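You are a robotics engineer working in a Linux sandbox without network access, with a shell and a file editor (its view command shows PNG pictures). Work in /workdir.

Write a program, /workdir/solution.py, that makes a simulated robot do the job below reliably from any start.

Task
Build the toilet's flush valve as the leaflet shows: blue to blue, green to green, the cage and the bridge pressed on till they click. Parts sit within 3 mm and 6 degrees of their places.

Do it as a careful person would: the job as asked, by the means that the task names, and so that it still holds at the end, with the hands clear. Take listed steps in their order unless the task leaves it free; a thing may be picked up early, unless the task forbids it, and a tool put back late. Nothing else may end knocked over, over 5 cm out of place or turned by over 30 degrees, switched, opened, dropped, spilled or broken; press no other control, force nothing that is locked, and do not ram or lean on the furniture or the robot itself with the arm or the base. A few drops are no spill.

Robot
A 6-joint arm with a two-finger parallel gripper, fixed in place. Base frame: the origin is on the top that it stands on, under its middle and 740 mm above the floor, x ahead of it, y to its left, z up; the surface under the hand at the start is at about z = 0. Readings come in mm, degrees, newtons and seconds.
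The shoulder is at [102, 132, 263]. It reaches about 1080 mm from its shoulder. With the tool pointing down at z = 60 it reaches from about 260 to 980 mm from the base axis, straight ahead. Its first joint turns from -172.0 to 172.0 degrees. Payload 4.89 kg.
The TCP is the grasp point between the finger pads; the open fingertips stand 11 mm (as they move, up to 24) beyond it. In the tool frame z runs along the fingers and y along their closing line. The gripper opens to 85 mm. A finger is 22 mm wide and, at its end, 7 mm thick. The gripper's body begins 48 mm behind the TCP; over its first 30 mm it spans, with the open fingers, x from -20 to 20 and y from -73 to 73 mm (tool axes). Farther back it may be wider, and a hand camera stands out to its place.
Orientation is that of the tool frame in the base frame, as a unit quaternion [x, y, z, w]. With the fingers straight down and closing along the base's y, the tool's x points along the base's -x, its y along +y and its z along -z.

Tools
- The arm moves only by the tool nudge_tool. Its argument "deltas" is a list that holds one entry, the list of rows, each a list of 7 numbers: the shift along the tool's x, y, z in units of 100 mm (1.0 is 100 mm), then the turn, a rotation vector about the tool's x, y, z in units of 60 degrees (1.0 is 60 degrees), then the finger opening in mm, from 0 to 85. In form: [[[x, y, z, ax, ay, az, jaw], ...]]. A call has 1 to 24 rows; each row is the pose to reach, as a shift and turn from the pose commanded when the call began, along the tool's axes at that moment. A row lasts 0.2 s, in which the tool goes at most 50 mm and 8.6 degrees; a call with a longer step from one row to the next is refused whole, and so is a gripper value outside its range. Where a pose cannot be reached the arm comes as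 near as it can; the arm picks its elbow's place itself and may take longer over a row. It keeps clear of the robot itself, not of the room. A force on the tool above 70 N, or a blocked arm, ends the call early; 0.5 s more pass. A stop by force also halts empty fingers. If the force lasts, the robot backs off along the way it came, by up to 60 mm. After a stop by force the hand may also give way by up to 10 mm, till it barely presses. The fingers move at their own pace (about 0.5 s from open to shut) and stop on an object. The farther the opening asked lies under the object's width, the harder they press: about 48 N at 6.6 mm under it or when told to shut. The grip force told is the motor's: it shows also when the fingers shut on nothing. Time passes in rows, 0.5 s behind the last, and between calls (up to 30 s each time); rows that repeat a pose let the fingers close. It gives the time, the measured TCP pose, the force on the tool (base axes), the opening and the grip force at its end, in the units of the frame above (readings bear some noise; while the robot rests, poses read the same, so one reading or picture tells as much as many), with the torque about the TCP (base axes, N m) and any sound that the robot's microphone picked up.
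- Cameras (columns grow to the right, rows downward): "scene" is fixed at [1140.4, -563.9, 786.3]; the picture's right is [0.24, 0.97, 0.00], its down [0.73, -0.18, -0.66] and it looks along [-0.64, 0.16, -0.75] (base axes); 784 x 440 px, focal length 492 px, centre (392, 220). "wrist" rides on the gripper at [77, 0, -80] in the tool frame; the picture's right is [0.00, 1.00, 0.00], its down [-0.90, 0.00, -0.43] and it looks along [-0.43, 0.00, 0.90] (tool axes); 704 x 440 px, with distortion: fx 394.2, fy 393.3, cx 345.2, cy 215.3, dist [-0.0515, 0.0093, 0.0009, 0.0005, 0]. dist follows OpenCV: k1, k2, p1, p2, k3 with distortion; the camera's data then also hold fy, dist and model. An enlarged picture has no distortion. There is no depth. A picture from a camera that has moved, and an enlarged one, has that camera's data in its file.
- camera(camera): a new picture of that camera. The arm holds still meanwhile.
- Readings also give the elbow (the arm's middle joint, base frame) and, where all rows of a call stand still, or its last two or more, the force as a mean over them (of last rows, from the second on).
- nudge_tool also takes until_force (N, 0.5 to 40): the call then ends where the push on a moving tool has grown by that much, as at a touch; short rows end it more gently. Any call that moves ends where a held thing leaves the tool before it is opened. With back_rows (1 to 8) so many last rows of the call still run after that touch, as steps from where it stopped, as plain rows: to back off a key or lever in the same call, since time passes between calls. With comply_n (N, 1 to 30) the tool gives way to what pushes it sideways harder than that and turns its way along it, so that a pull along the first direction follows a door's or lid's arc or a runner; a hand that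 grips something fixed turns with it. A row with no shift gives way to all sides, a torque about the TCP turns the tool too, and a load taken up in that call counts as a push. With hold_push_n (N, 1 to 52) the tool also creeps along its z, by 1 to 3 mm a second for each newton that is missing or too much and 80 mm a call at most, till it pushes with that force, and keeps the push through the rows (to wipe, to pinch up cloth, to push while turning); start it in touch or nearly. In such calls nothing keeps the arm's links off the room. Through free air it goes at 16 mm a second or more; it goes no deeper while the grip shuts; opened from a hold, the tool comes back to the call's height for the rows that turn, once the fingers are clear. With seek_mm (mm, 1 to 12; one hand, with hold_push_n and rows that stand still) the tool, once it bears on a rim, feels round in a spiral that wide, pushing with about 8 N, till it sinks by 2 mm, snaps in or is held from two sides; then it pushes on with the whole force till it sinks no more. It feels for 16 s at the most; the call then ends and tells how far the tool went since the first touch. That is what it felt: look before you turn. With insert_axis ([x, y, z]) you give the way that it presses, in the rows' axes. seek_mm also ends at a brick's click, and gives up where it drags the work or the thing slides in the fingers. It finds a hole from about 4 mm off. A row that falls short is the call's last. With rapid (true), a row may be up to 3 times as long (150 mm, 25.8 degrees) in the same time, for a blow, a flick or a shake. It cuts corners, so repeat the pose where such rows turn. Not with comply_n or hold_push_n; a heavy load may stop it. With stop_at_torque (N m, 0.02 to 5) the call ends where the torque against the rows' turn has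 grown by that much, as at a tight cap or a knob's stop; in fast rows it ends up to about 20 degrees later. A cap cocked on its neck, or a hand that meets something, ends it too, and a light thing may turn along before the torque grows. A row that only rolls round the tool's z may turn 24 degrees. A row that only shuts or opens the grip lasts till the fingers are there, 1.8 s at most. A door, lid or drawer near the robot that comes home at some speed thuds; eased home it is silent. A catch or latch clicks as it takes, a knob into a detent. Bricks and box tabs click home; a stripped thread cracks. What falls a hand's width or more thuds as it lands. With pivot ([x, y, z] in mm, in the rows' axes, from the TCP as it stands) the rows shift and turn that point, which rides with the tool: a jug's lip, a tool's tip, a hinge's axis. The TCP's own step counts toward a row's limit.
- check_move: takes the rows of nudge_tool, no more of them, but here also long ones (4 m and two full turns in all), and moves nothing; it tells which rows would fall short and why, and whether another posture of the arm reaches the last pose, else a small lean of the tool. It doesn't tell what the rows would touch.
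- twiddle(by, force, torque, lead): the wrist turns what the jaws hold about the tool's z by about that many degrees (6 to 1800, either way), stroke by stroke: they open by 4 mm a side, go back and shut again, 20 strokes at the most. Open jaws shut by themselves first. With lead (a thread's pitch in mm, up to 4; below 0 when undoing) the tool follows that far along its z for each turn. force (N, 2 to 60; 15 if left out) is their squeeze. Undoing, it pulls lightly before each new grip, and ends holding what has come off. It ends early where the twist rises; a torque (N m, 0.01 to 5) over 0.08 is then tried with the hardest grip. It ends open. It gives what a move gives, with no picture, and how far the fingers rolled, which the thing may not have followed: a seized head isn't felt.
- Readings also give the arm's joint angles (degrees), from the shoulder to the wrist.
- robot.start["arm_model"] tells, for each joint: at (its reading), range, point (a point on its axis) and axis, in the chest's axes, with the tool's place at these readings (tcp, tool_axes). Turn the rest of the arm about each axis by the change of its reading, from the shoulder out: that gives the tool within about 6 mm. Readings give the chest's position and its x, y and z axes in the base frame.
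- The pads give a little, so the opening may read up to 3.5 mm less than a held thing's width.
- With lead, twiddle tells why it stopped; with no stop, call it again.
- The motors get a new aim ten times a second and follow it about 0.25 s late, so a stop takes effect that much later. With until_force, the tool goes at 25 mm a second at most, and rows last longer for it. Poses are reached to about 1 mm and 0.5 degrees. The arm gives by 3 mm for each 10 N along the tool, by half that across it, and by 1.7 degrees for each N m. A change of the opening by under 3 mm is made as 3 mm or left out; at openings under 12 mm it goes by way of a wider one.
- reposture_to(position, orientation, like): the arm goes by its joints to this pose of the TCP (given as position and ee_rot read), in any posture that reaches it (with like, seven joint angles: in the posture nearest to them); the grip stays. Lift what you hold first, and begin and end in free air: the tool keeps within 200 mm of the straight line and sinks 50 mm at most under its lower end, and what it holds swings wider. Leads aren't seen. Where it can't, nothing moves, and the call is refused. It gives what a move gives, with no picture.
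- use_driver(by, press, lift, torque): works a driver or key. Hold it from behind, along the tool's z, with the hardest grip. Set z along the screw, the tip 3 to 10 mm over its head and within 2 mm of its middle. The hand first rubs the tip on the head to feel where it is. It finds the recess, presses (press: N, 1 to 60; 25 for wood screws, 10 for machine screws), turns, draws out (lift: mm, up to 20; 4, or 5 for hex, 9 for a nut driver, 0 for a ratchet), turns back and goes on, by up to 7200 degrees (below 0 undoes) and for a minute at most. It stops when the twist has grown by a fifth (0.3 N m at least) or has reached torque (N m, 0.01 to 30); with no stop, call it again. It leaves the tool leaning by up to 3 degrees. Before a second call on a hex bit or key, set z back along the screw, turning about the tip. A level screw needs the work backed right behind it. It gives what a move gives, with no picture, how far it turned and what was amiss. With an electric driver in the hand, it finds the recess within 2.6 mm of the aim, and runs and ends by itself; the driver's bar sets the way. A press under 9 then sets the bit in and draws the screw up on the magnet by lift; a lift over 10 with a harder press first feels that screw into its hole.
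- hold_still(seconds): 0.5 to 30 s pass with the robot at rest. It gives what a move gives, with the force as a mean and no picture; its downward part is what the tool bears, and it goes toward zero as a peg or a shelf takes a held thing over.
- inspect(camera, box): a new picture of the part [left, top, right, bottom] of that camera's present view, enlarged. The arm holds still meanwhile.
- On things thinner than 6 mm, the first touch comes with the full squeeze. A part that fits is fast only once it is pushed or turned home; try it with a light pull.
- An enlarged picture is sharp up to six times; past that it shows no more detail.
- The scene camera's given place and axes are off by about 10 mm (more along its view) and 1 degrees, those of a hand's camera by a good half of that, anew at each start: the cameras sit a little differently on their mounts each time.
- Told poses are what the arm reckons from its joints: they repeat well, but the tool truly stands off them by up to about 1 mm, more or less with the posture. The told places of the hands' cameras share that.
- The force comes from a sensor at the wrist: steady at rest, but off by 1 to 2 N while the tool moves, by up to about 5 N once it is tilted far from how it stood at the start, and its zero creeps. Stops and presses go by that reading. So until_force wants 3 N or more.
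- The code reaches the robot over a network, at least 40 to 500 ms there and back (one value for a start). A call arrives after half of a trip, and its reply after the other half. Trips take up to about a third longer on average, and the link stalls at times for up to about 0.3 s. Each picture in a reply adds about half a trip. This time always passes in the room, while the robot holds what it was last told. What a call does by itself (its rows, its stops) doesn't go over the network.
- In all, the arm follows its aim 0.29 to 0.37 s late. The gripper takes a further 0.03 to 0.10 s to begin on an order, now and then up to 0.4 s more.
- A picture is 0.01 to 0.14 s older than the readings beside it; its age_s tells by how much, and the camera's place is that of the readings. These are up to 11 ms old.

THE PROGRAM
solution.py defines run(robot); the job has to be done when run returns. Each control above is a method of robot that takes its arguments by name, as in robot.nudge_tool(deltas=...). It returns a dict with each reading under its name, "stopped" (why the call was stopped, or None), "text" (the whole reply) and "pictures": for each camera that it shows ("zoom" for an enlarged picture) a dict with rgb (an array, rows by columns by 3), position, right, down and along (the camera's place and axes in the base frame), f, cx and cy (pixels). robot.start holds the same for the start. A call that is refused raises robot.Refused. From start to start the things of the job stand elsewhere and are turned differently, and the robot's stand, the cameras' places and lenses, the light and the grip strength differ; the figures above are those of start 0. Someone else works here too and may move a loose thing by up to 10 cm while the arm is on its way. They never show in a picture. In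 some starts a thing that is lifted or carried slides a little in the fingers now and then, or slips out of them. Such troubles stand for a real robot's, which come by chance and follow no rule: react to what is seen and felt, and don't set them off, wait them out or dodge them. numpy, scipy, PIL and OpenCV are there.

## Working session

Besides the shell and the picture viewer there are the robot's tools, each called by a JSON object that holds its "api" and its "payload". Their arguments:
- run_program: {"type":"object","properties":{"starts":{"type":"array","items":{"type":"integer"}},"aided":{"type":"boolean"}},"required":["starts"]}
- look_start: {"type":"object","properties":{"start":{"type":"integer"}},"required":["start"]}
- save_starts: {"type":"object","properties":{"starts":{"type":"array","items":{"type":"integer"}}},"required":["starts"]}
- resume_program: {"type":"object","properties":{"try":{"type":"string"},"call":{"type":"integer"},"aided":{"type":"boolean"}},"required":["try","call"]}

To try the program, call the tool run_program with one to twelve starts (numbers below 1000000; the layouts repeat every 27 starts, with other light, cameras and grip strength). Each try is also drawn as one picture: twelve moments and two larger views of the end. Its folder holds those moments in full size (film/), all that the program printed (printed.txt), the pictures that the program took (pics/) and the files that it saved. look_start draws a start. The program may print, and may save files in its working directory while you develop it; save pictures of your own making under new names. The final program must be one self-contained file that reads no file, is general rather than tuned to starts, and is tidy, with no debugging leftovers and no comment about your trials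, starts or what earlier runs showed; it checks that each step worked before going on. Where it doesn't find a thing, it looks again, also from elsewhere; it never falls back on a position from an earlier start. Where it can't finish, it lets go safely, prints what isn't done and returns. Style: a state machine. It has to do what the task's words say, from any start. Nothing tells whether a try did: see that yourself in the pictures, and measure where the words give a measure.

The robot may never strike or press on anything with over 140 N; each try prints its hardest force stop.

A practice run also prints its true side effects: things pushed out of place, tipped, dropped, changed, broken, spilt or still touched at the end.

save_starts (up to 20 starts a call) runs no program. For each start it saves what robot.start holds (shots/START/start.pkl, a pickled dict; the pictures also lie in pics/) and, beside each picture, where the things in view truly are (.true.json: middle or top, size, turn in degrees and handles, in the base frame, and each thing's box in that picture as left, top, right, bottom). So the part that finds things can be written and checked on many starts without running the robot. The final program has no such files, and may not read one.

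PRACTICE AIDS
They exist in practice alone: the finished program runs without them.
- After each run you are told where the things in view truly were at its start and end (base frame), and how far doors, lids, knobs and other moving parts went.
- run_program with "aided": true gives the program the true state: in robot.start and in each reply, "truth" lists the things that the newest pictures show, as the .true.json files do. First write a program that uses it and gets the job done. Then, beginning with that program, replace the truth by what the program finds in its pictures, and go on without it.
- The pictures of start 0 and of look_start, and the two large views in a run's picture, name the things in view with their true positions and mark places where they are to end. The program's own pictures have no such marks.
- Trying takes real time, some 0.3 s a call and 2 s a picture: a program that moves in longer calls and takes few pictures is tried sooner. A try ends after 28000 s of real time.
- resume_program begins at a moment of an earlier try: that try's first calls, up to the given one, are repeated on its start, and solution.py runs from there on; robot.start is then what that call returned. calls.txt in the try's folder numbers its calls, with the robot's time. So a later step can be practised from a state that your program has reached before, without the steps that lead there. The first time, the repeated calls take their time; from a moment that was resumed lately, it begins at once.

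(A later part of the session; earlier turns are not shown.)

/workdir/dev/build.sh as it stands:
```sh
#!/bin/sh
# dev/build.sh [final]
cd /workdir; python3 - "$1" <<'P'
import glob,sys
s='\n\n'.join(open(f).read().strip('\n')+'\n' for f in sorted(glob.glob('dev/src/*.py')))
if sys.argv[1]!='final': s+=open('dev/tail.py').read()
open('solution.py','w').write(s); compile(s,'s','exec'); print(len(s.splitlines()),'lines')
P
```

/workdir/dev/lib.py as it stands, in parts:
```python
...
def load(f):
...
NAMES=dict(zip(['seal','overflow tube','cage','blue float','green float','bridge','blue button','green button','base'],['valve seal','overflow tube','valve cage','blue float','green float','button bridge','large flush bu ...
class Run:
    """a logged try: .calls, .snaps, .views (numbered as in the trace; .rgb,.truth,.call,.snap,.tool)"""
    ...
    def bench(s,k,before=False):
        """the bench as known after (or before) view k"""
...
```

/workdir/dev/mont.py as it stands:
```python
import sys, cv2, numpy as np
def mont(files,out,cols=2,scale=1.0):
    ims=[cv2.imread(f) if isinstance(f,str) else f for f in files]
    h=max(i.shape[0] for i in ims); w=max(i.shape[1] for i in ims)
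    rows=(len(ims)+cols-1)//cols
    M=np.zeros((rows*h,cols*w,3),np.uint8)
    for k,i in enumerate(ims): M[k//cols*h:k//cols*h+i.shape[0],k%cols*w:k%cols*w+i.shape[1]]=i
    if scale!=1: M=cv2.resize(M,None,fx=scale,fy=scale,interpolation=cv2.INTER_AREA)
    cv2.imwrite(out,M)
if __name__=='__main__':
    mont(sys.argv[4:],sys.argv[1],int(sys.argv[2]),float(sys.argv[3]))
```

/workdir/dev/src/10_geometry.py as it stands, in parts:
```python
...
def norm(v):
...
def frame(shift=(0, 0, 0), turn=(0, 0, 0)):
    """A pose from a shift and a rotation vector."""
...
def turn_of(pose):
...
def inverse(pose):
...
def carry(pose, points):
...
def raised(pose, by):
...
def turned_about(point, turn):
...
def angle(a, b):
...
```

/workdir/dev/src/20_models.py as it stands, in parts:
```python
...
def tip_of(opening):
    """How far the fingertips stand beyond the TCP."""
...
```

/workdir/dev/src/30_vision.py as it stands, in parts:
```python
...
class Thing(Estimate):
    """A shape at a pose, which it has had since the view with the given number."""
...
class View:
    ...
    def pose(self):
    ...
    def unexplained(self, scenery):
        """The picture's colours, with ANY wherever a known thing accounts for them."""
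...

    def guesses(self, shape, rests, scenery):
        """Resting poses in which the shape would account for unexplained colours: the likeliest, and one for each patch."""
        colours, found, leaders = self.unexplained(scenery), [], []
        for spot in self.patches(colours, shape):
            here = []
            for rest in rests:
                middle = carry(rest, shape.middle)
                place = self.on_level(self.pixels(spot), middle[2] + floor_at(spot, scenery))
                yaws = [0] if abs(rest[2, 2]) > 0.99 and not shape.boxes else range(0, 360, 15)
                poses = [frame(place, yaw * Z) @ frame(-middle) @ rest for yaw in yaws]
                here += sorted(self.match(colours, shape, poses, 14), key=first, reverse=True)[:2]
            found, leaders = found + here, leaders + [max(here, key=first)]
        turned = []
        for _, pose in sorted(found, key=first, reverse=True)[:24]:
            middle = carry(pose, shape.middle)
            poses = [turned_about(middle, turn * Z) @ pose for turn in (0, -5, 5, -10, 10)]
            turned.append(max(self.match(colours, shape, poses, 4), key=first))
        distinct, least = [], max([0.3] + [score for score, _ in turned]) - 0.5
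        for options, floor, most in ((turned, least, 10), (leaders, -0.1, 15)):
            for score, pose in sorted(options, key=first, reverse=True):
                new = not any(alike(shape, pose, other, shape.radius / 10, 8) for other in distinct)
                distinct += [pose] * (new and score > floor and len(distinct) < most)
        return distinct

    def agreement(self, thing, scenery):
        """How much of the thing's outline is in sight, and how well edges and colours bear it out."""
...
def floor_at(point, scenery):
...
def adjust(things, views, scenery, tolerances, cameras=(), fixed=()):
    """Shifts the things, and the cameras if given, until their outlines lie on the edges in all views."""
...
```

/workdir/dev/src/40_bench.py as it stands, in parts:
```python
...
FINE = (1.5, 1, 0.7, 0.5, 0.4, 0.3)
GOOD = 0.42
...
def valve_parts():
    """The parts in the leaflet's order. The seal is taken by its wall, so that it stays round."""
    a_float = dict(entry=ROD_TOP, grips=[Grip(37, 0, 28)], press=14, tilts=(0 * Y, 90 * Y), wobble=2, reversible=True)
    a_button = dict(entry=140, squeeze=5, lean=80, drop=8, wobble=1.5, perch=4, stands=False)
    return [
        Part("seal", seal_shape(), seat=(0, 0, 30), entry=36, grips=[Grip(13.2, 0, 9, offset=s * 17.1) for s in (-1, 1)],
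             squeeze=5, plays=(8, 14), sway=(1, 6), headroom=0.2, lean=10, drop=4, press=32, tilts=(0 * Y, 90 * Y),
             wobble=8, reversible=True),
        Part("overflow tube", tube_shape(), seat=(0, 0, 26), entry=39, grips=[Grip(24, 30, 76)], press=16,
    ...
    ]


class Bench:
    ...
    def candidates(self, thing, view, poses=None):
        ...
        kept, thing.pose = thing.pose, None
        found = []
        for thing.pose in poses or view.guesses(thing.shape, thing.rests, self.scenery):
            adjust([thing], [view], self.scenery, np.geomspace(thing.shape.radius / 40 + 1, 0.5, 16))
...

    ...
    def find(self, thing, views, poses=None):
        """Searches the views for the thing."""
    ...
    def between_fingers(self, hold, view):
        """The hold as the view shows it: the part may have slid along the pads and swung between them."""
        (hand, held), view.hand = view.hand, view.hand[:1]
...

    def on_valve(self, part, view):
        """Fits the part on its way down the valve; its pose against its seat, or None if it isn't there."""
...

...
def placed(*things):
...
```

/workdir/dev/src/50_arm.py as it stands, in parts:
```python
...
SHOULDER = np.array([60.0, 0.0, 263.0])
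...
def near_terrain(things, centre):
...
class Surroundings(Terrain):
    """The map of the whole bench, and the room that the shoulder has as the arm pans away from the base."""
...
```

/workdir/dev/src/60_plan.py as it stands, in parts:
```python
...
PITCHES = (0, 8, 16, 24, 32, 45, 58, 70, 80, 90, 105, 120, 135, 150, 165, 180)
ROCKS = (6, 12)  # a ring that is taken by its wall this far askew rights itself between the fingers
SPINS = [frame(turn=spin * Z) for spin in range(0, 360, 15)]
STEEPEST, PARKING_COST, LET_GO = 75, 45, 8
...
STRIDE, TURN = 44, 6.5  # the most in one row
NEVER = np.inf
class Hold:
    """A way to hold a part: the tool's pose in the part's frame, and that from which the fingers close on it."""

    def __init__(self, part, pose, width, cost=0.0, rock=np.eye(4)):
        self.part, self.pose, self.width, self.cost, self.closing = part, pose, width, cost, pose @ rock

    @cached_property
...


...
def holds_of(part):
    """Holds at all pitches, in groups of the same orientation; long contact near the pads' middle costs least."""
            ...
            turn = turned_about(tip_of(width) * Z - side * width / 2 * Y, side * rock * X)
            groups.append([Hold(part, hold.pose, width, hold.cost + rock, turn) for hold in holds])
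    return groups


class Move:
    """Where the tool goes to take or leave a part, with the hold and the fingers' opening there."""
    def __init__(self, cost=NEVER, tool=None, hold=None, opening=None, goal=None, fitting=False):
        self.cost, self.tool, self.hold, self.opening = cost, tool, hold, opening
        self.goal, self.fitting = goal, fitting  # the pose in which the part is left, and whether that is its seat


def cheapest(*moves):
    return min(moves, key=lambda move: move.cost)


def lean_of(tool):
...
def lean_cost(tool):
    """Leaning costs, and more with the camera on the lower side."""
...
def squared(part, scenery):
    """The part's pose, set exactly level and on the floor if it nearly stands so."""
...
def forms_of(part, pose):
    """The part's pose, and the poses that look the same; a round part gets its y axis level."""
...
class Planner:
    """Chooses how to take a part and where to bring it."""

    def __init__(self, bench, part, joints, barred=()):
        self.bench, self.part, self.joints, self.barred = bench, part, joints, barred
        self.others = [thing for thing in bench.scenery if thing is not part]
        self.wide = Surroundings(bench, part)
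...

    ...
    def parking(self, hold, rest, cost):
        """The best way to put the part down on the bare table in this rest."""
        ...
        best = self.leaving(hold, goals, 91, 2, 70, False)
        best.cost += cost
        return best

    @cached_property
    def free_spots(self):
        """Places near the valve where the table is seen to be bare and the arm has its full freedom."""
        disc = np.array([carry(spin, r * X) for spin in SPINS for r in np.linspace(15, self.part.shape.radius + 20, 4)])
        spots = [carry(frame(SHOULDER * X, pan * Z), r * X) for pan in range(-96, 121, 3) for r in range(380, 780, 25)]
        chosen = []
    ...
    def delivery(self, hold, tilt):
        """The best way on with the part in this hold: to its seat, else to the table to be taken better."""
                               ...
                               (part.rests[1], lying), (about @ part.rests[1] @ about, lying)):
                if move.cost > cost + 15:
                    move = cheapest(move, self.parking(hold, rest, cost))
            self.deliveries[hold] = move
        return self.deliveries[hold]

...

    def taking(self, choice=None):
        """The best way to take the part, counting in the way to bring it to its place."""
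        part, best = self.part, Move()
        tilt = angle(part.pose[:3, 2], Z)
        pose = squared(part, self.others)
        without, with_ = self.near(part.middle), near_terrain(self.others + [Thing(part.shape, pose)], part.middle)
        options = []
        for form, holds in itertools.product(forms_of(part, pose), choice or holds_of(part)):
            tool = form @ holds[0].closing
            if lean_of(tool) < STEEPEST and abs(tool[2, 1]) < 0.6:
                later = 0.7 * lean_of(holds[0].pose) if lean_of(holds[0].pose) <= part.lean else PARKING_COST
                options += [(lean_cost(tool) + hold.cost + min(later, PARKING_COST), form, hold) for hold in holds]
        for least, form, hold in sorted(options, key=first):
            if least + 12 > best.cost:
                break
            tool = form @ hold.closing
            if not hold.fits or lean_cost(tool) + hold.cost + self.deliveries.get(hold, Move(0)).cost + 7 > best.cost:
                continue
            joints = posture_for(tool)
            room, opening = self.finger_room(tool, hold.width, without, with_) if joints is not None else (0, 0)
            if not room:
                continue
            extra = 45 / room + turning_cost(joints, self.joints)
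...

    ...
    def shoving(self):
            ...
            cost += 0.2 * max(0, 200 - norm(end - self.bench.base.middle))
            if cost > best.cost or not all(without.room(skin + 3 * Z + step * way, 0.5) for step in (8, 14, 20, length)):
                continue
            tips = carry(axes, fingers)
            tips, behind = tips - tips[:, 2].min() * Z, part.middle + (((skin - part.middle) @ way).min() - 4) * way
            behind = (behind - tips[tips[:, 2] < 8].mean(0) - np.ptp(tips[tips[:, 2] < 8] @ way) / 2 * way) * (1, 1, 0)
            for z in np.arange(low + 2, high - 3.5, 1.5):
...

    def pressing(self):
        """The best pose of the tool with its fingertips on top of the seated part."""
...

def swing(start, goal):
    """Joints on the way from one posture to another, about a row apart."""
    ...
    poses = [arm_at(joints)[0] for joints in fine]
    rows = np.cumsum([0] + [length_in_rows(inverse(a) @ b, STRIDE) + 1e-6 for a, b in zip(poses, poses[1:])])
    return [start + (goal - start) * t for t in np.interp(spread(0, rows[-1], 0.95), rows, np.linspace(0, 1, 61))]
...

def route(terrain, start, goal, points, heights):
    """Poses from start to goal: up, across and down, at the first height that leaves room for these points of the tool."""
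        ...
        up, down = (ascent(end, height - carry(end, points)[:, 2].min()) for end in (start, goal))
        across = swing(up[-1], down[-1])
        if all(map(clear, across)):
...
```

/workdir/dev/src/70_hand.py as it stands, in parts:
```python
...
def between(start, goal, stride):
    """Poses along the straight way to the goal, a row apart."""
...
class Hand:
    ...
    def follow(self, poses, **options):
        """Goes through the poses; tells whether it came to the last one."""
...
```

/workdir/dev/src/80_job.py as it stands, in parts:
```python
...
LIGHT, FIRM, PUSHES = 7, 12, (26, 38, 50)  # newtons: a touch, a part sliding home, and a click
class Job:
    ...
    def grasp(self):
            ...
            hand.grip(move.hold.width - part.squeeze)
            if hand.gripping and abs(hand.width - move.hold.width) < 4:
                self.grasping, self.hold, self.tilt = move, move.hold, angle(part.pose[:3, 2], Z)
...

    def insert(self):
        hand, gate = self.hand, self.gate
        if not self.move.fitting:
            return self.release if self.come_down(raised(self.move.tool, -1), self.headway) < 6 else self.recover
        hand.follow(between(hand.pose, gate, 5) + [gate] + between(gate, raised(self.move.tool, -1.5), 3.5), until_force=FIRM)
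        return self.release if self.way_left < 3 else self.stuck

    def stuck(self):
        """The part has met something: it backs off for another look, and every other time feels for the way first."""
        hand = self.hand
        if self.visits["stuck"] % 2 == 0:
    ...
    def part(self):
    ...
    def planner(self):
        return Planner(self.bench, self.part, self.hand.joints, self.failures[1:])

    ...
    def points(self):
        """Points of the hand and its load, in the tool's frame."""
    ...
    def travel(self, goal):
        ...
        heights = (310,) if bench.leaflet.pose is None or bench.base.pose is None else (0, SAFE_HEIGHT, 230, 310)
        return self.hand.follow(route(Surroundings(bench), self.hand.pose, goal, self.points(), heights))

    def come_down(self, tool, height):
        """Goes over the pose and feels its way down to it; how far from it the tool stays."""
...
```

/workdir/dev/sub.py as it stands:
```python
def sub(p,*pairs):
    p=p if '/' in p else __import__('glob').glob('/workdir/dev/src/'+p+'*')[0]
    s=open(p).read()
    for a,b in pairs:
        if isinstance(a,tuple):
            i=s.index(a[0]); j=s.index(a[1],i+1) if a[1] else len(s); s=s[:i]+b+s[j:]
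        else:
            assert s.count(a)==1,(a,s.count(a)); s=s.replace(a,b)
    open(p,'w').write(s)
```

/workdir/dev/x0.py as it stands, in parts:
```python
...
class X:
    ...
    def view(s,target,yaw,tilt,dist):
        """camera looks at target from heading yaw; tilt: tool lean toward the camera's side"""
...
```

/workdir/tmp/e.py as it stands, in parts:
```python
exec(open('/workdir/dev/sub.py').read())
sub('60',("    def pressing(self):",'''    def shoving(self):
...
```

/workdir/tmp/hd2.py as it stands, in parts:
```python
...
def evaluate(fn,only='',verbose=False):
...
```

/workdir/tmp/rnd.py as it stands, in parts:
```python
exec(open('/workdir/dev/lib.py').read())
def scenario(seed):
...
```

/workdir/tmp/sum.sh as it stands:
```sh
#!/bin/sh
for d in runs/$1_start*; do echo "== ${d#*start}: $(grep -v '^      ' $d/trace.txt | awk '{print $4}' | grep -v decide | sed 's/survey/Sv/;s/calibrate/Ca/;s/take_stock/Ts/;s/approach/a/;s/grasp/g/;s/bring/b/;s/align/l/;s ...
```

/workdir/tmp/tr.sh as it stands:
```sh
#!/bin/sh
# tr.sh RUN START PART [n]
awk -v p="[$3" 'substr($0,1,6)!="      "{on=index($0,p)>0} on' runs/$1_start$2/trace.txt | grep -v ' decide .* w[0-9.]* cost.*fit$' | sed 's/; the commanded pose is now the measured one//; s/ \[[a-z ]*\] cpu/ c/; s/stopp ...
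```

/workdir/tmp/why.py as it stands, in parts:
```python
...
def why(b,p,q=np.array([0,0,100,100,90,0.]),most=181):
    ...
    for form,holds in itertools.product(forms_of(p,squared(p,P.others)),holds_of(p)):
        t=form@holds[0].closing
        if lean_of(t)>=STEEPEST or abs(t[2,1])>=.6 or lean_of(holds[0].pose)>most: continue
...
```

```bash
cd /workdir; python3 - <<'E'
import pickle
for s in ('016_start13','016_start16','019_start40','019_start31','019_start12'):
    c,sn=pickle.load(open(f'/workdir/runs/{s}/log.pkl','rb')); x=[x for x in sn if x['state']=='grasp' and x['hold'] is not None][0]
    print(s,[(c[k][2].get('grip_width'),c[k][2].get('grip_force')) for k in range(x['call']-1,x['call']+2)])
E
cat > tmp/hd3.py <<'E'
__name__='x'; exec(open('tmp/hd2.py').read())
def make(d,r,margin,log=False):
  def fn(self,hold,view,o):
    (hand, held), view.hand = view.hand, view.hand[:1]
    tool, expected, (slide, tip) = hand.pose, held.pose, hold.part.sway
    valve=placed(self.base)
    if hold.part.name=='seal' and not o['nth']:
        pass
    held.doubt=(d,d,d,r,r,r*bool(held.shape.boxes)); adjust([held],[view],valve,FINE)
    r0=view.agreement(held,valve)[1]; best=(max(GOOD-0.1,r0+margin),held.pose if r0>GOOD-.1 else expected)
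    across, closing = np.abs(hold.pose[:3, :2].T)
    held.doubt = np.r_[np.maximum(slide * (1 - closing), 0.5), np.maximum(1 + 6 * closing, tip * across)]
    held.doubt[5] *= bool(held.shape.boxes)
    pads = carry(tool, (tip_of(hold.width) - 10) * Z); r1=(-1,None)
    for down, swing in itertools.product(range(0, 3 * slide, 5), (0, -9, 9, -18, 18)):
        held.pose = frame(-down * Z) @ turned_about(pads, swing * tool[:3, 1]) @ expected
        adjust([held], [view], valve, (3, 2.5, 2, 2) + FINE + FINE[-2:])
        change = inverse(expected) @ held.pose
        r1=max(r1,(view.agreement(held, valve)[1],held.pose,change),key=first)
        rating = view.agreement(held, valve)[1] - 0.004 * norm(change[:3, 3]) - 0.002 * norm(turn_of(change))
        best = max(best, (rating, held.pose), key=first)
    if log and r1[0]-r0>0.04: print(f"   {o['run']}#{o['view']} {hold.part.name} r0 {r0:.2f} r1 {r1[0]:.2f} {np.round(r1[2][:3,3],1)} {np.round(turn_of(r1[2]))} true err of expected {np.round(carry(expected,held.shape.middle)-o['t']['centre'],1)} t{o['t']['tilt']}")
    return Hold(hold.part, inverse(best[1]) @ tool, hold.width)
  return fn
d,r,m=map(float,sys.argv[1:4]); evaluate(make(d,r,m,len(sys.argv)>4),verbose=True)
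E
(python3 tmp/hd3.py 0.1 0.2 0.05 > tmp/a.txt &); time python3 tmp/hd3.py 0.15 0.3 0.03 log; sleep 10; cat tmp/a.txt
```

```text
016_start13 [(9.9, 24.8), (9.9, 24.6), (9.9, 24.6)]
016_start16 [(9.9, 35.2), (9.9, 35.4), (9.9, 35.1)]
019_start40 [(9.6, 24.2), (9.6, 24.6), (9.6, 24.5)]
019_start31 [(14.0, 28.1), (14.0, 28.4), (14.0, 28.0)]
019_start12 [(12.0, 14.2), (12.0, 14.1), (12.0, 14.3)]
   016:0#7 seal r0 0.61 r1 0.81 [ 0.3 -0.9 -1.3] [-5. -1. -0.] true err of expected [-0.1 -0.7  1.2] t6
   016:0#15 cage r0 0.54 r1 0.59 [ 0.2 -0.4  0.9] [-0. -1. -0.] true err of expected [-0.3 -0.1  0. ] t1
   016:1#15 cage r0 0.67 r1 0.74 [-1.  -0.1 -1.4] [-0. -1. -0.] true err of expected [1.  0.7 0.7] t0
   016:1#17 cage r0 0.52 r1 0.57 [-0.3  0.1 -2.6] [-0.  1. -0.] true err of expected [ 0.9 -0.6  1.1] t0
   016:10#7 seal r0 0.55 r1 0.75 [ 0.6  0.6 -1.3] [ 5. -1.  0.] true err of expected [-0.1  0.5  1. ] t5
   016:10#12 seal r0 0.42 r1 0.72 [ 0.5  1.1 -2.3] [ 9. -1.  1.] true err of expected [0.4 0.2 2. ] t9
   016:10#21 cage r0 0.45 r1 0.64 [ 1.1  0.4 -1.3] [0. 0. 0.] true err of expected [1.  1.1 1.7] t0
   016:10#33 bridge r0 0.66 r1 0.76 [-0.5 -0.1 -1.3] [-0. -0. -0.] true err of expected [0.4 0.6 1.2] t0
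   016:11#7 seal r0 0.59 r1 0.79 [ 2.4  0.1 -0.6] [-1. -2. -1.] true err of expected [ 1.9 -0.1 -0.5] t0
   016:11#15 cage r0 0.63 r1 0.69 [ 0.9  0.2 -2. ] [-0.  1. -0.] true err of expected [-0.2  0.7  0.9] t0
   016:11#22 green float r0 0.48 r1 0.73 [2.3 0.3 0.8] [-0. -0.  0.] true err of expected [ 3.1 -0.6 -1.2] t0
   016:13#7 seal r0 0.32 r1 0.69 [ 0.8 -2.   0.8] [ 1. -3. -0.] true err of expected [ 0.8  2.2 -0.5] t1
   016:13#17 cage r0 0.65 r1 0.69 [ 0.6  0.6 -1.5] [ 1. -1.  0.] true err of expected [ 1.  -0.   0.6] t0
   016:16#10 seal r0 0.60 r1 0.75 [ 0.8 -1.7 -0.5] [-1.  0.  0.] true err of expected [-1.7  0.1 -0. ] t2
   016:16#22 cage r0 0.56 r1 0.68 [-1.1 -0.2 -2.5] [-0.  1.  0.] true err of expected [ 0.  -0.1  1.4] t0
   016:2#18 blue float r0 0.71 r1 0.75 [ 0.6  0.1 -1.9] [-0.  0. -0.] true err of expected [-0.3  0.2  1.7] t0
   016:3#11 overflow tube r0 0.57 r1 0.68 [-2.   0.5  0.3] [1. 3. 0.] true err of expected [-0.5  0.6 -0.5] t3
   016:3#15 cage r0 0.56 r1 0.60 [ 0.5  0.  -2.8] [-0.  1.  0.] true err of expected [-0.3  0.9  1.4] t1
   016:4#7 seal r0 0.40 r1 0.46 [-1.6  1.7 -0.7] [ 7. -0. -0.] true err of expected [ 1.5 -0.3  2.5] t12
   016:4#8 seal r0 0.56 r1 0.78 [ 1.2 -0.2 -0.9] [ 4. -0.  2.] true err of expected [-0.6 -1.3  1.6] t8
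   016:4#11 seal r0 0.49 r1 0.79 [ 0.9 -0.8 -1.3] [-8. -2. -1.] true err of expected [0.4 0.3 0.4] t9
   016:4#19 cage r0 0.42 r1 0.73 [-2.7 -0.2 -3.4] [ 0.  2. -0.] true err of expected [-0.2  1.5  1.5] t2
   016:4#31 bridge r0 0.53 r1 0.79 [-0.5 -0.2 -3.9] [-0.  0. -0.] true err of expected [ 0.4 -0.7  4.2] t0
   016:6#16 cage r0 0.57 r1 0.62 [-0.2 -0.  -1.3] [-0.  0.  0.] true err of expected [0.8 1.1 0.3] t0
   016:6#31 blue button r0 0.63 r1 0.67 [ 0.1  0.3 -1.4] [ 1.  3. -0.] true err of expected [1.8 0.8 0.6] t0
   016:8#28 blue button r0 0.63 r1 0.71 [ 1.1  0.  -2.6] [ 0. -1.  0.] true err of expected [-1.3  0.8  1.7] t0
   018:5#32 bridge r0 0.60 r1 0.67 [ 0.1 -0.2 -1.6] [ 0. -0.  0.] true err of expected [1.  0.2 0.9] t0
   018:5#38 blue button r0 0.58 r1 0.64 [ 0.1 -0.1 -1.9] [-1.  2.  0.] true err of expected [0.4 0.1 0.2] t0
   018:9#12 overflow tube r0 0.51 r1 0.61 [-1.4  0.1 -0.6] [0. 2. 0.] true err of expected [-0.  -0.3 -0.2] t2
   018:9#17 cage r0 0.57 r1 0.70 [-0.7  0.3 -3.2] [ 0. -0.  0.] true err of expected [ 0.4 -0.3  1.9] t1
   019:14#31 bridge r0 0.58 r1 0.77 [-0.2 -0.1 -2.4] [0. 0. 0.] true err of expected [-0.1  0.8  2. ] t0
   019:15#7 seal r0 0.67 r1 0.73 [ 0.4 -0.6 -1.3] [-0. -2. -0.] true err of expected [0.2 0.6 0.9] t0
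   019:15#17 cage r0 0.55 r1 0.63 [-0.5  0.1 -1.8] [ 0. -0.  0.] true err of expected [0.2 0.3 0.8] t0
   019:15#31 bridge r0 0.52 r1 0.71 [ 0.4  0.1 -3.4] [ 0. -1. -0.] true err of expected [0.4 0.6 2.4] t0
   019:15#35 blue button r0 0.64 r1 0.68 [ 1.5  0.  -1.7] [ 1. -1.  0.] true err of expected [0.2 1.2 0.3] t0
   019:15#39 green button r0 0.61 r1 0.67 [ 1.2  0.1 -2.4] [ 1.  1. -0.] true err of expected [-0.3  1.2  0.5] t1
   019:18#12 overflow tube r0 0.57 r1 0.67 [-1.7  0.4  0.8] [0. 2. 0.] true err of expected [-0.3 -1.1 -1. ] t2
   019:18#17 cage r0 0.28 r1 0.65 [-1.9  0.1 -7.7] [-0. -4.  0.] true err of expected [ 4.5 -0.2  7. ] t4
   019:18#30 bridge r0 0.34 r1 0.78 [ 0.8  0.1 -9.7] [ 0. -0. -0.] true err of expected [-0.3  0.8  9.9] t0
   019:18#39 green button r0 0.68 r1 0.74 [ 2.4 -0.1 -0. ] [-0. -4. -0.] true err of expected [-0.1 -0.8 -1. ] t2
   019:18#42 green button r0 0.67 r1 0.73 [ 1.3 -0.1  0.5] [-0. -3. -0.] true err of expected [ 0.2 -0.1 -1. ] t1
   019:19#7 seal r0 0.70 r1 0.79 [ 0.7 -0.3  1.8] [-0. -1.  0.] true err of expected [ 0.8  0.1 -2.4] t1
   019:19#15 overflow tube r0 0.60 r1 0.69 [0.8 0.1 2. ] [-0. -0.  0.] true err of expected [ 1.3 -0.1 -2.3] t0
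   019:19#20 cage r0 0.65 r1 0.70 [ 0.2 -0.1 -1.4] [-0.  0. -0.] true err of expected [ 0.8  1.  -0.1] t0
   019:28#8 seal r0 0.75 r1 0.79 [-0.2 -0.1 -0.4] [-1.  1. -0.] true err of expected [-0.1  1.   0.6] t1
   019:28#12 overflow tube r0 0.61 r1 0.66 [ 1.3  0.2 -0.1] [ 0. -0. -0.] true err of expected [ 0.1  1.1 -0.4] t0
   019:28#17 cage r0 0.65 r1 0.74 [ 0.8 -0.2 -1.1] [-0.  1. -0.] true err of expected [0.7 0.2 0.5] t1
   019:28#38 green button r0 0.65 r1 0.74 [ 2.4 -0.   1.4] [ 0. -5.  0.] true err of expected [-0.7  1.9 -0.8] t4
   019:31#7 seal r0 0.42 r1 0.47 [ 1.7 -0.3 -0.3] [ -6. -21.  -1.] true err of expected [0.4 0.6 1.7] t12
   019:31#9 seal r0 0.53 r1 0.73 [1.  0.4 0.1] [ 5. -6.  1.] true err of expected [ 0.3 -0.2 -0.5] t21
   019:31#22 cage r0 0.68 r1 0.75 [-0.3  0.1 -1.1] [ 0. -1.  0.] true err of expected [ 0.2 -0.6 -0. ] t0
   019:37#7 seal r0 0.54 r1 0.71 [ 1.   0.5 -1. ] [ 4. -1.  0.] true err of expected [1.  0.5 0.8] t5
   019:37#8 seal r0 0.72 r1 0.79 [ 1.1 -0.2 -1.6] [-1. -0.  1.] true err of expected [ 0.2 -0.4  0.6] t2
   019:37#12 overflow tube r0 0.51 r1 0.59 [1.2 0.3 1. ] [ 0. -0. -0.] true err of expected [ 1.  -0.2 -1.3] t0
   019:37#17 cage r0 0.36 r1 0.63 [-1.6 -0.1 -5. ] [-0.  4.  0.] true err of expected [0.6 1.2 3.4] t3
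   019:40#7 seal r0 0.31 r1 0.73 [0.7 2.  0.4] [ 1.  2. -0.] true err of expected [ 0.4 -2.1 -0.2] t1
   019:43#17 cage r0 0.62 r1 0.66 [-1.1  0.1 -1.3] [-0.  0.  0.] true err of expected [ 1.  -0.2 -0. ] t0
   019:43#22 blue float r0 0.71 r1 0.78 [-0.2  0.2 -1.6] [0. 0. 0.] true err of expected [ 1.  -0.5  1.5] t0
   019:43#40 green button r0 0.64 r1 0.68 [-0.3  0.2 -2.7] [ 0.  4. -0.] true err of expected [0.2 0.6 0.3] t0
seal           62 mean [-0.13  0.17 -0.08 -0.47] sd [0.55 0.49 0.67 1.88] rms xy 0.77
    016:10#8[-1.8, -0.6, -1.9]t2/3 016:4#7[1.9, -0.1, 1.8]t7/12 019:31#7[-0.4, 0.5, 1.7]t1/12 019:31#8[-0.7, 0.8, 1.6]t22/27
overflow tube  50 mean [-0.3   0.1  -0.29  0.14] sd [0.47 0.46 0.53 0.34] rms xy 0.73
   
cage           57 mean [-0.16  0.11 -0.7   0.11] sd [0.81 0.56 0.84 0.43] rms xy 1.00
    016:1#17[-1.9, -0.2, -1.5]t1/0 016:3#15[-1.9, -0.4, -1.4]t1/1 016:3#16[-1.8, -0.4, -1.6]t0/1 016:3#17[-2.4, -0.2, -2.2]t0/1 016:4#19[-1.4, 2.2, -1.9]t2/2
blue float     32 mean [-0.12 -0.   -0.01  0.15] sd [0.52 0.33 0.42 0.34] rms xy 0.63
   
green float    24 mean [-0.05  0.15 -0.09  0.07] sd [0.52 0.44 0.49 0.49] rms xy 0.70
   
bridge         28 mean [-0.09 -0.01 -0.13  0.05] sd [0.51 0.49 0.42 0.4 ] rms xy 0.72
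   
blue button    29 mean [-0.06  0.19 -0.01 -0.02] sd [0.52 0.51 0.62 1.03] rms xy 0.76
   
green button   25 mean [-0.3   0.01 -0.22  0.15] sd [0.39 0.49 0.56 0.44] rms xy 0.70
   
seal           62 mean [-0.17  0.2  -0.05 -0.59] sd [0.45 0.5  0.68 2.3 ] rms xy 0.72
    016:4#7[0.4, 1.1, 2.5]t0/12 019:31#7[-0.4, 0.5, 1.7]t0/12 019:31#8[-0.7, 0.8, 1.6]t22/27
overflow tube  50 mean [-0.28  0.1  -0.27  0.16] sd [0.52 0.48 0.63 0.38] rms xy 0.76
   
cage           57 mean [-0.09  0.12 -0.39  0.14] sd [0.68 0.56 0.87 0.38] rms xy 0.90
    016:1#17[-1.9, -0.2, -1.5]t1/0 016:4#19[-1.4, 2.2, -1.9]t2/2
blue float     32 mean [-0.1  -0.    0.07  0.12] sd [0.57 0.33 0.47 0.35] rms xy 0.67
   
green float    24 mean [ 0.06  0.15 -0.04  0.02] sd [0.44 0.45 0.37 0.47] rms xy 0.65
   
bridge         28 mean [-0.12 -0.03 -0.06  0.04] sd [0.51 0.49 0.47 0.44] rms xy 0.72
   
blue button    29 mean [-0.04  0.19  0.06 -0.09] sd [0.57 0.52 0.61 0.8 ] rms xy 0.80
   
green button   25 mean [-0.27  0.01 -0.16  0.07] sd [0.41 0.49 0.52 0.42] rms xy 0.69
   
real	1m51.982s
user	1m51.094s
sys	0m0.236s
```

```bash
cd /workdir; python3 - <<'E'
exec(open('/workdir/dev/sub.py').read())
sub('40',(('''        """The hold as the view shows it''','''    def on_valve('''),'''        """The hold as the view shows it: nearly as it was, unless the part has clearly slid or swung between the pads."""
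        (hand, held), view.hand = view.hand, view.hand[:1]
        tool, expected, valve = hand.pose, held.pose, placed(self.base)
        held.doubt = np.repeat((0.12, 0.25), 3)
        adjust([held], [view], valve, FINE)
        best = max((view.agreement(held, valve)[1] + 0.05, held.pose), (GOOD - 0.05, expected), key=first)
        (across, closing), (slide, tip) = np.abs(hold.pose[:3, :2].T), hold.part.sway
        held.doubt = np.r_[np.maximum(slide * (1 - closing), 0.5), np.maximum(1 + 6 * closing, tip * across)]
        held.doubt[5] *= bool(held.shape.boxes)
        pads = carry(tool, (tip_of(hold.width) - 10) * Z)
        for down, swing in itertools.product(range(0, 3 * slide, 5), (0, -9, 9, -18, 18)):
            held.pose = frame(-down * Z) @ turned_about(pads, swing * tool[:3, 1]) @ expected
            adjust([held], [view], valve, (3, 2.5, 2, 2) + FINE + FINE[-2:])
            change = inverse(expected) @ held.pose
            rating = view.agreement(held, valve)[1] - 0.004 * norm(change[:3, 3]) - 0.002 * norm(turn_of(change))
            best = max(best, (rating, held.pose), key=first)
        return Hold(hold.part, inverse(best[1]) @ tool, hold.width)

'''),("headroom=0.2, lean=10,","headroom=0.2, lean=13,"))
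sub('60',('''ROCKS = (6, 12)  # a ring that is taken by its wall this far askew rights itself between the fingers
''','''ROCKS = (6, 12)  # how far askew a ring can be taken by its wall
'''),
('''    """A way to hold a part: the tool's pose in the part's frame, and that from which the fingers close on it."""

    def __init__(self, part, pose, width, cost=0.0, rock=np.eye(4)):
        self.part, self.pose, self.width, self.cost, self.closing = part, pose, width, cost, pose @ rock
''','''    """A way to hold a part: the tool's pose in the part's frame, and the fingers' opening."""

    def __init__(self, part, pose, width, cost=0.0):
        self.part, self.pose, self.width, self.cost = part, pose, width, cost
'''),
("Hold(part, hold.pose, width, hold.cost + rock, turn)","Hold(part, hold.pose @ turn, width, hold.cost + rock / 2)"),
('''    def __init__(self, bench, part, joints, barred=()):
        self.bench, self.part, self.joints, self.barred = bench, part, joints, barred
''','''    def __init__(self, bench, part, joints, barred=(), parked=0):
        self.bench, self.part, self.joints, self.barred, self.parked = bench, part, joints, barred, parked
'''),
('''        best.cost += cost
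        return best
''','''        best.cost += cost
        return best

    @cached_property
    def later_cost(self):
        """What a part that is put down will cost beyond the usual: an awkward seat, and the times it was put down before."""
        return np.clip(self.pressing().cost - 10, 0, 100) + 20 * self.parked
'''),
('''                if move.cost > cost + 15:
                    move = cheapest(move, self.parking(hold, rest, cost))
''','''                if move.cost > cost + 15 and move.cost > cost + 15 + self.later_cost:
                    move = cheapest(move, self.parking(hold, rest, cost + self.later_cost))
'''),
(('''    def taking(self''','''        for least, form, hold in sorted'''),'''    def taking(self, choice=None):
        """The best way to take the part; at need the fingers come askew, and swivel it as they close."""
        pose = squared(self.part, self.others)
        upright = not self.part.shape.boxes and abs(pose[2, 2]) > 0.9
        for swivels in [(0,)] + [(-15, 15), (-30, 30), (-42, 42)] * (not upright):
            forms = [turned_about(self.part.middle, swivel * Z) @ form for swivel in swivels for form in forms_of(self.part, pose)]
            best = self.best_hold(pose, forms, choice or holds_of(self.part))
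            if best.cost < NEVER:
                break
        return best

    def best_hold(self, pose, forms, choice):
        """The best of the holds on these forms of the part's pose, counting in the way to bring it to its place."""
        part, best, tilt = self.part, Move(), angle(self.part.pose[:3, 2], Z)
        without, with_ = self.near(part.middle), near_terrain(self.others + [Thing(part.shape, pose)], part.middle)
        options = []
        for form, holds in itertools.product(forms, choice):
            tool = form @ holds[0].pose
            if lean_of(tool) < STEEPEST and abs(tool[2, 1]) < 0.6:
                later = 0.7 * lean_of(holds[0].pose) if lean_of(holds[0].pose) <= part.lean else PARKING_COST
                options += [(lean_cost(tool) + hold.cost + min(later, PARKING_COST), form, hold) for hold in holds]
'''),
("            tool = form @ hold.closing\n","            tool = form @ hold.pose\n"),
('''            tips, behind = tips - tips[:, 2].min() * Z, part.middle + (((skin - part.middle) @ way).min() - 4) * way
''','''            tips, (along, beside) = tips - tips[:, 2].min() * Z, ((skin - part.middle) @ spin[:3, :2]).T
            behind = part.middle + (along[np.abs(beside) < 13].min() - 4) * way
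'''),
('''            if cost > best.cost or not all(''','''            if norm(end - SHOULDER) > max(900, norm(part.middle - SHOULDER)):
                continue
            if cost > best.cost or not all('''))
sub('80',("abs(hand.width - move.hold.width) < 4:","abs(hand.width - move.hold.width) < 5:"),
("self.hand.joints, self.failures[1:])","self.hand.joints, self.failures[1:], self.visits[\"release\"])"),
(('''    def insert(self):''','''    def stuck('''),'''    def insert(self):
        hand, gate, move = self.hand, self.gate, self.move
        if not move.fitting:
            return self.release if self.come_down(raised(move.tool, -1), self.headway) < 10 else self.recover
        end = raised(move.tool, 0 if move.short else -1.5)
        near = raised(end, min(6, gate[2, 3] - end[2, 3]))
        hand.follow(between(hand.pose, gate, 5) + [gate] + between(gate, near, 3.2) + between(near, end, 1.6), until_force=FIRM)
        return self.release if self.way_left < 3 else self.stuck

'''))
sub('60',('''        self.goal, self.fitting = goal, fitting  # the pose in which the part is left, and whether that is its seat
''','''        self.goal, self.fitting = goal, fitting  # the pose in which the part is left, and whether that is its seat

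    @property
    def short(self):
        """Whether the part is let go above its goal, because the fingers have no room farther down."""
        return (self.tool - self.goal @ self.hold.pose)[2, 3] > 0.5
'''))
E
sed -i 's/\.closing/.pose/g' tmp/why.py tmp/*.py; cat tmp/rnd.py; cat > tmp/pl.py <<'E'
exec(open('/workdir/dev/lib.py').read())
for a in sys.argv[1:]:
    run,k=a.split(':'); R=Run(run); b=R.bench(int(k)); p=b.parts[0]
    if p.pose is None: b.find(p,[b.views[-1]])
    t0=time.time(); P=Planner(b,p,np.array([-60,0,100,100,90,0.])); m=P.taking(); print(a,p.name,p.middle,'cost %.0f'%m.cost,'%.0fs'%(time.time()-t0),end=' ')
    if m.tool is None: print(); continue
    d=P.delivery(m.hold,90); sw=turn_of(inverse(p.pose)@m.tool@inverse(m.hold.pose))
    print('lean %.0f'%lean_of(m.tool),'open',m.opening,'swivel',sw,'hold at',m.hold.pose[:3,3],'| deliv %.0f'%d.cost,d.fitting,'lean %.0f'%lean_of(d.tool),'short %.1f'%(d.tool-d.goal@d.hold.pose)[2,3]); del R
E
python3 tmp/pl.py 019_start34:29 019_start40:25 019_start31:6 019_start37:6 016_start0:6
```

```text
exec(open('/workdir/dev/lib.py').read())
def scenario(seed):
    rng=np.random.default_rng(seed); s=rng.choice([0,1,2,3,4,6,7,8,10,11,13,16]); i=seed%8
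    b=light_bench(s)
    for p in b.parts[:i]: b.join(p)
    p=b.parts[0]; home=p.middle; others=[t for t in b.scenery if t is not p]; T=None
    for _ in range(300):
        near=rng.random()<.4; c=b.base.middle if near else home; a=rng.uniform(0,6.3); spot=(c+rng.uniform(40,170 if near else 100)*np.array([np.cos(a),np.sin(a),0]))*(1,1,0)
        rest=p.rests[rng.choice([0,0,1,1,1,min(2,len(p.tilts)-1)] if i!=1 else [0,1,1])]
        if i==0 and rng.random()<.85: rest=p.rests[0]
        f=floor_at(spot,others); pose=frame(spot+f*Z,rng.uniform(0,360)*Z)@frame(-carry(rest,p.shape.middle)*(1,1,0))@rest
        T=near_terrain(others,spot)
        def free(pose):
            P=carry(pose,p.shape.skin); h=T.maps[0][T.cells(P)]; return (P[:,2]>h-.3).all() and abs(floor_at(carry(pose,p.shape.middle),others)-f)<.1
        if not free(pose) or not 330<norm(spot-SHOULDER*X)<1000: continue
        if rng.random()<.4:
            a=rng.uniform(0,6.3); st=frame((np.cos(a),np.sin(a),0))
            for _ in range(50):
                if free(st@pose): pose=st@pose
                else: pose=st@pose; break
        p.pose=pose; return s,b,p,near
RUNS={}
if __name__=='__main__':
    for seed in eval(sys.argv[1]):
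        s,b,p,near=scenario(seed); t0=time.time(); P=Planner(b,p,np.array([-50,0,100,100,90,0.])); m=P.taking()
        d=P.deliveries.get(m.hold)
        print(seed,s,p.name.replace(' ','_'),'near' if near else 'home',f"r{norm(p.middle[:2]-(60,0)):.0f} tilt{angle(p.pose[:3,2],Z):.0f} {time.time()-t0:.0f}s cost {m.cost:.0f}",'' if not d else f"{lean_of(m.tool):.0f}>{lean_of(d.tool):.0f}{'' if d.fitting else 'P' if d.goal[2,2]>.5 else 'L'}",flush=True)
019_start34:29 bridge [ 577.   -866.68   17.52] cost 94 29s lean 24 open 85 swivel [ 0.11 -0.09 15.  ] hold at [ -0.   -21.07  44.76] | deliv 24 True lean 24 short 0.0
019_start40:25 blue float [ 724.95 -350.33   18.48] cost 89 12s lean 16 open 59 swivel [  0.01   0.02 -33.13] hold at [ 4.24  0.   44.03] | deliv 54 True lean 16 short 0.0
019_start31:6 seal [ 736.67 -682.34    8.5 ] cost 122 6s lean 24 open 27.2 swivel [  1.36  -0.06 174.96] hold at [ 7.39 17.1  28.47] | deliv 62 False lean 24 short 0.0
019_start37:6 seal [ 213.24 -220.21    8.53] cost 89 3s lean 6 open 21.2 swivel [   1.88   -0.21 -162.56] hold at [-0.   19.6  26.97] | deliv 25 True lean 6 short 3.0
016_start0:6 seal [ 707.95 -673.82    8.45] cost 75 2s lean 6 open 27.2 swivel [ 0.53 -0.45 39.35] hold at [-0.   19.6  27.97] | deliv 22 True lean 6 short 2.0
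```

```bash
cd /workdir; cat > tmp/sl.py <<'E'
exec(open('/workdir/dev/lib.py').read())
for d in sorted(sum((glob.glob(f'runs/{r}_start*') for r in sys.argv[1:]),[])):
    c,sn=pickle.load(open(d+'/log.pkl','rb'))
    for i,x in enumerate(sn):
        if x['state']!='slipped': continue
        name=list(x['parts'])[0]; k=sn[i-1]['call']
        while not 'left' in str(c[k][2].get('stopped')) and k>sn[i-2]['call']: k-=1
        r=c[k][2]; prev=[q for _,_,q in c[:k] if 'position' in q][-1]
        later=[t for _,_,q in c[k+1:k+8] for t in q.get('truth') or [] if t['name']==NAMES[name]]
        print(d[5:],name,sn[i-1]['state'],'from',prev['position'],'stop',r['position'],str(r['stopped'])[:20],len(c[k][1]['deltas'][0]),r.get('heard'),'lands',later[-1]['centre'] if later else None,later[-1]['tilt'] if later else None)
E
python3 tmp/sl.py 016 018 019; (python3 tmp/rnd.py "range(0,40)" > tmp/r1.txt 2>&1 &); python3 tmp/rnd.py "range(40,80)" > tmp/r2.txt 2>&1; grep -h "inf\|Error" tmp/r1.txt tmp/r2.txt; wc -l tmp/r1.txt tmp/r2.txt
```

```text
016_start0 bridge grasp from [321.3, -143.5, 39.1] stop [320.9, -143.7, 88.6] stopped in row 6: th 13 None lands [264.0, -88.0, 18.0] 0
016_start16 overflow tube grasp from [295.2, -197.8, 76.9] stop [295.1, -197.5, 131.3] stopped in row 7: th 13 None lands [295.0, -198.0, 42.0] 0
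016_start2 seal align from [274.1, -505.3, 172.4] stop [274.3, -504.3, 101.5] stopped in row 17: t 21 None lands [258.0, -501.0, 35.0] 0
016_start7 seal bring from [264.2, -386.4, 134.2] stop [292.4, -535.3, 175.2] stopped in row 6: th 7 thud lands [-1211.0, 571.0, -716.0] 90
64 7 seal home r428 tilt90 7s cost inf 
  40 tmp/r1.txt
  40 tmp/r2.txt
  80 total
```

```bash
cd /workdir; python3 - <<'E'
exec(open('/workdir/dev/sub.py').read())
sub('30',('''    def guesses(self, shape, rests, scenery):
        """Resting poses in which the shape would''','''    def guesses(self, thing, scenery):
        """Resting poses in which the thing would'''),
("        colours, found, leaders = self.unexplained(scenery), [], []\n","        shape, colours, found, leaders = thing.shape, self.unexplained(scenery), [], []\n"),
("            for rest in rests:\n","            for rest in thing.rests:\n"),
("middle[2] + floor_at(spot, scenery))","middle[2] + thing.resting * floor_at(spot, scenery))"))
sub('40',("view.guesses(thing.shape, thing.rests, self.scenery)","view.guesses(thing, self.scenery)"))
sub('60',("def swing(start, goal):","def swing(start, goal, stride):"),("inverse(a) @ b, STRIDE) + 1e-6","inverse(a) @ b, stride) + 1e-6"),
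("def route(terrain, start, goal, points, heights):","def route(terrain, start, goal, points, heights, stride):"),("swing(up[-1], down[-1])","swing(up[-1], down[-1], stride)"))
sub('80',('''        return self.hand.follow(route(Surroundings(bench), self.hand.pose, goal, self.points(), heights))
''','''        stride = STRIDE * (0.6 if self.hold else 1)
        return self.hand.follow(route(Surroundings(bench), self.hand.pose, goal, self.points(), heights, stride))
'''))
E
python3 tmp/stock.py 019_start14 019_start31; python3 - <<'E'
exec(open('/workdir/dev/lib.py').read())
for d in sorted(glob.glob('runs/019_start*')):
    c,sn=pickle.load(open(d+'/log.pkl','rb')); x=[x for x in sn if x['state']=='take_stock'][-1]; print([None if t is None else round(t[2,3],1) for t in x['trays']+[x['leaflet']]],end=' ')
E
sh dev/build.sh
```

```text
019_start14 [] 0.74 0.63 0.6 0.7 0.71 0.67 0.67 0.65 16s
019_start31 [] 0.77 0.65 0.61 0.73 0.72 0.69 0.62 0.58 14s
[np.float64(-0.0), np.float64(-0.0), np.float64(0.0)] [np.float64(-0.0), np.float64(10.5), np.float64(0.0)] [np.float64(-0.0), np.float64(-0.0), np.float64(0.0)] [np.float64(-0.0), np.float64(-0.0), np.float64(0.0)] [np.float64(-0.0), np.float64(-0.0), np.float64(0.0)] [np.float64(-0.0), np.float64(-0.0), np.float64(0.0)] [np.float64(-0.0), np.float64(-0.0), np.float64(0.0)] [np.float64(-0.0), np.float64(-0.0), np.float64(0.0)] [np.float64(-0.0), np.float64(-0.0), np.float64(0.0)] [np.float64(-0.0), np.float64(-0.0), np.float64(0.0)] [np.float64(-0.0), np.float64(-0.0), np.float64(0.0)] [np.float64(-0.0), np.float64(-0.0), np.float64(0.0)] 1947 lines
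```

{"api": "run_program", "payload": {"starts": [67,61], "aided": true}}

```text
start 67: the simulator could not run this start; take another

start 61: the program ran to its end; ended at 562 s after 189 calls; force stops 0; side effects: none; picture: runs/020_start61/film.png
truly, at the start (base frame, mm): flush valve base middle [280.0, -524.0, 63.0], turned 4.0 degrees; valve seal middle [254.0, -373.0, 9.0], turned -86.0 degrees; overflow tube middle [314.0, -257.0, 42.0], turned -57.0 degrees; blue float middle [257.0, -800.0, 18.0], turned 127.0 degrees; green float middle [322.0, -740.0, 18.0], turned -20.0 degrees; large flush button middle [315.0, -837.0, 26.0], turned -91.0 degrees; small flush button middle [390.0, -790.0, 22.0], turned -172.0 degrees; valve cage middle [364.0, -370.0, 47.0], turned -86.0 degrees; button bridge middle [493.0, -821.0, 27.0], turned -160.0 degrees; valve body tray middle [300.0, -325.0, 9.0], turned -86.0 degrees; valve top tray middle [321.0, -777.0, 11.0], turned -91.0 degrees
truly, at the end (base frame, mm): flush valve base middle [280.0, -524.0, 63.0], turned 4.0 degrees; valve seal middle [279.0, -525.0, 35.0], turned -80.0 degrees; overflow tube middle [279.0, -524.0, 64.0], turned -101.0 degrees; blue float middle [222.0, -529.0, 54.0], turned 113.0 degrees; green float middle [338.0, -521.0, 80.0], turned -76.0 degrees; large flush button middle [260.0, -526.0, 134.0], turned -104.0 degrees; small flush button middle [299.0, -523.0, 134.0], turned 170.0 degrees; valve cage middle [280.0, -524.0, 61.0], turned -105.0 degrees; button bridge middle [280.0, -524.0, 122.0], turned 4.0 degrees; flush valve leaflet middle [572.0, -534.0, 133.0], turned -90.0 degrees; valve body tray middle [301.0, -325.0, 9.0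], turned -86.0 degrees; valve top tray middle [321.0, -777.0, 11.0], turned -91.0 degrees
The valve is built.
```

```bash
cd /workdir; tmp/sum.sh 020
```

```text
== 61: Sv Ca Ts + + + + + a g b l i r + + a g recover a a g b l i r a g b l i r + finish 
```

```bash
cd /workdir; ls runs/020*; tmp/tr.sh 020 61 "blue button" 70 | grep -v "track base\|under" | cut -c1-125 | head -40; python3 tmp/tt.py 020_start61 large 120 175 | grep -v inspe | awk -F'|' '{print substr($1,1,4) $2}' | uniq -f1 | tr '\n' ';' | cut -c1-1200
```

```text
calls.txt
film
film.png
log.pkl
pics
printed.txt
solution.py
trace.txt
 362.9 #125 v34 tick_off c0 at [295.9, -519.0, 245.3] w0.0
 362.9 #125 v34 decide c2 at [295.9, -519.0, 245.3] w0.0 cost28 lean0 open48.7 
 368.4 #127 v35 approach c1 at [314.8, -838.2, 126.8] w48.6 cost28 lean0 open48.7 
      track blue button share1.00 [0.3, -0.5, -0.3] mark0.67
 379.1 #130 v35 grasp c0 at [314.8, -838.2, 152.5] w26.9
 379.1 #130 v35 decide c0 at [314.8, -838.2, 152.5] w26.9 cost28 lean0 open48.7 
 383.4 #131 v35 bring c0 at [258.9, -526.2, 206.6] w26.2 cost11 lean0 open34.7 fit
 383.4 #132 v36 align c1 at [259.2, -526.5, 206.6] w26.2 cost8 lean1 open34.7 fit
      held [-0.4, -0.0, -0.3] [-0.0, -0.9, -0.0] share1.00 mark0.64
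 388.4 #133 v36 insert c0 at [258.8, -526.7, 165.1] w26.2
 391.9 #136 v37 release c0 at [258.8, -526.4, 204.2] w34.6
 394.3 #138 v38 check c1 at [277.3, -520.0, 256.4] w34.6
      off [-0.6, -0.0, -0.1] tilt1.6 r0.59 base0.56
120  [315.0, -837.0, 26.0] y-91.0 t0;129  [316.0, -838.0, 26.0] y-91.0 t0;130  [316.0, -838.0, 122.0] y-91.0 t0;131  [260.0, -526.0, 176.0] y-103.0 t0;133  [260.0, -526.0, 135.0] y-104.0 t1;135  [260.0, -526.0, 134.0] y-104.0 t0;
```

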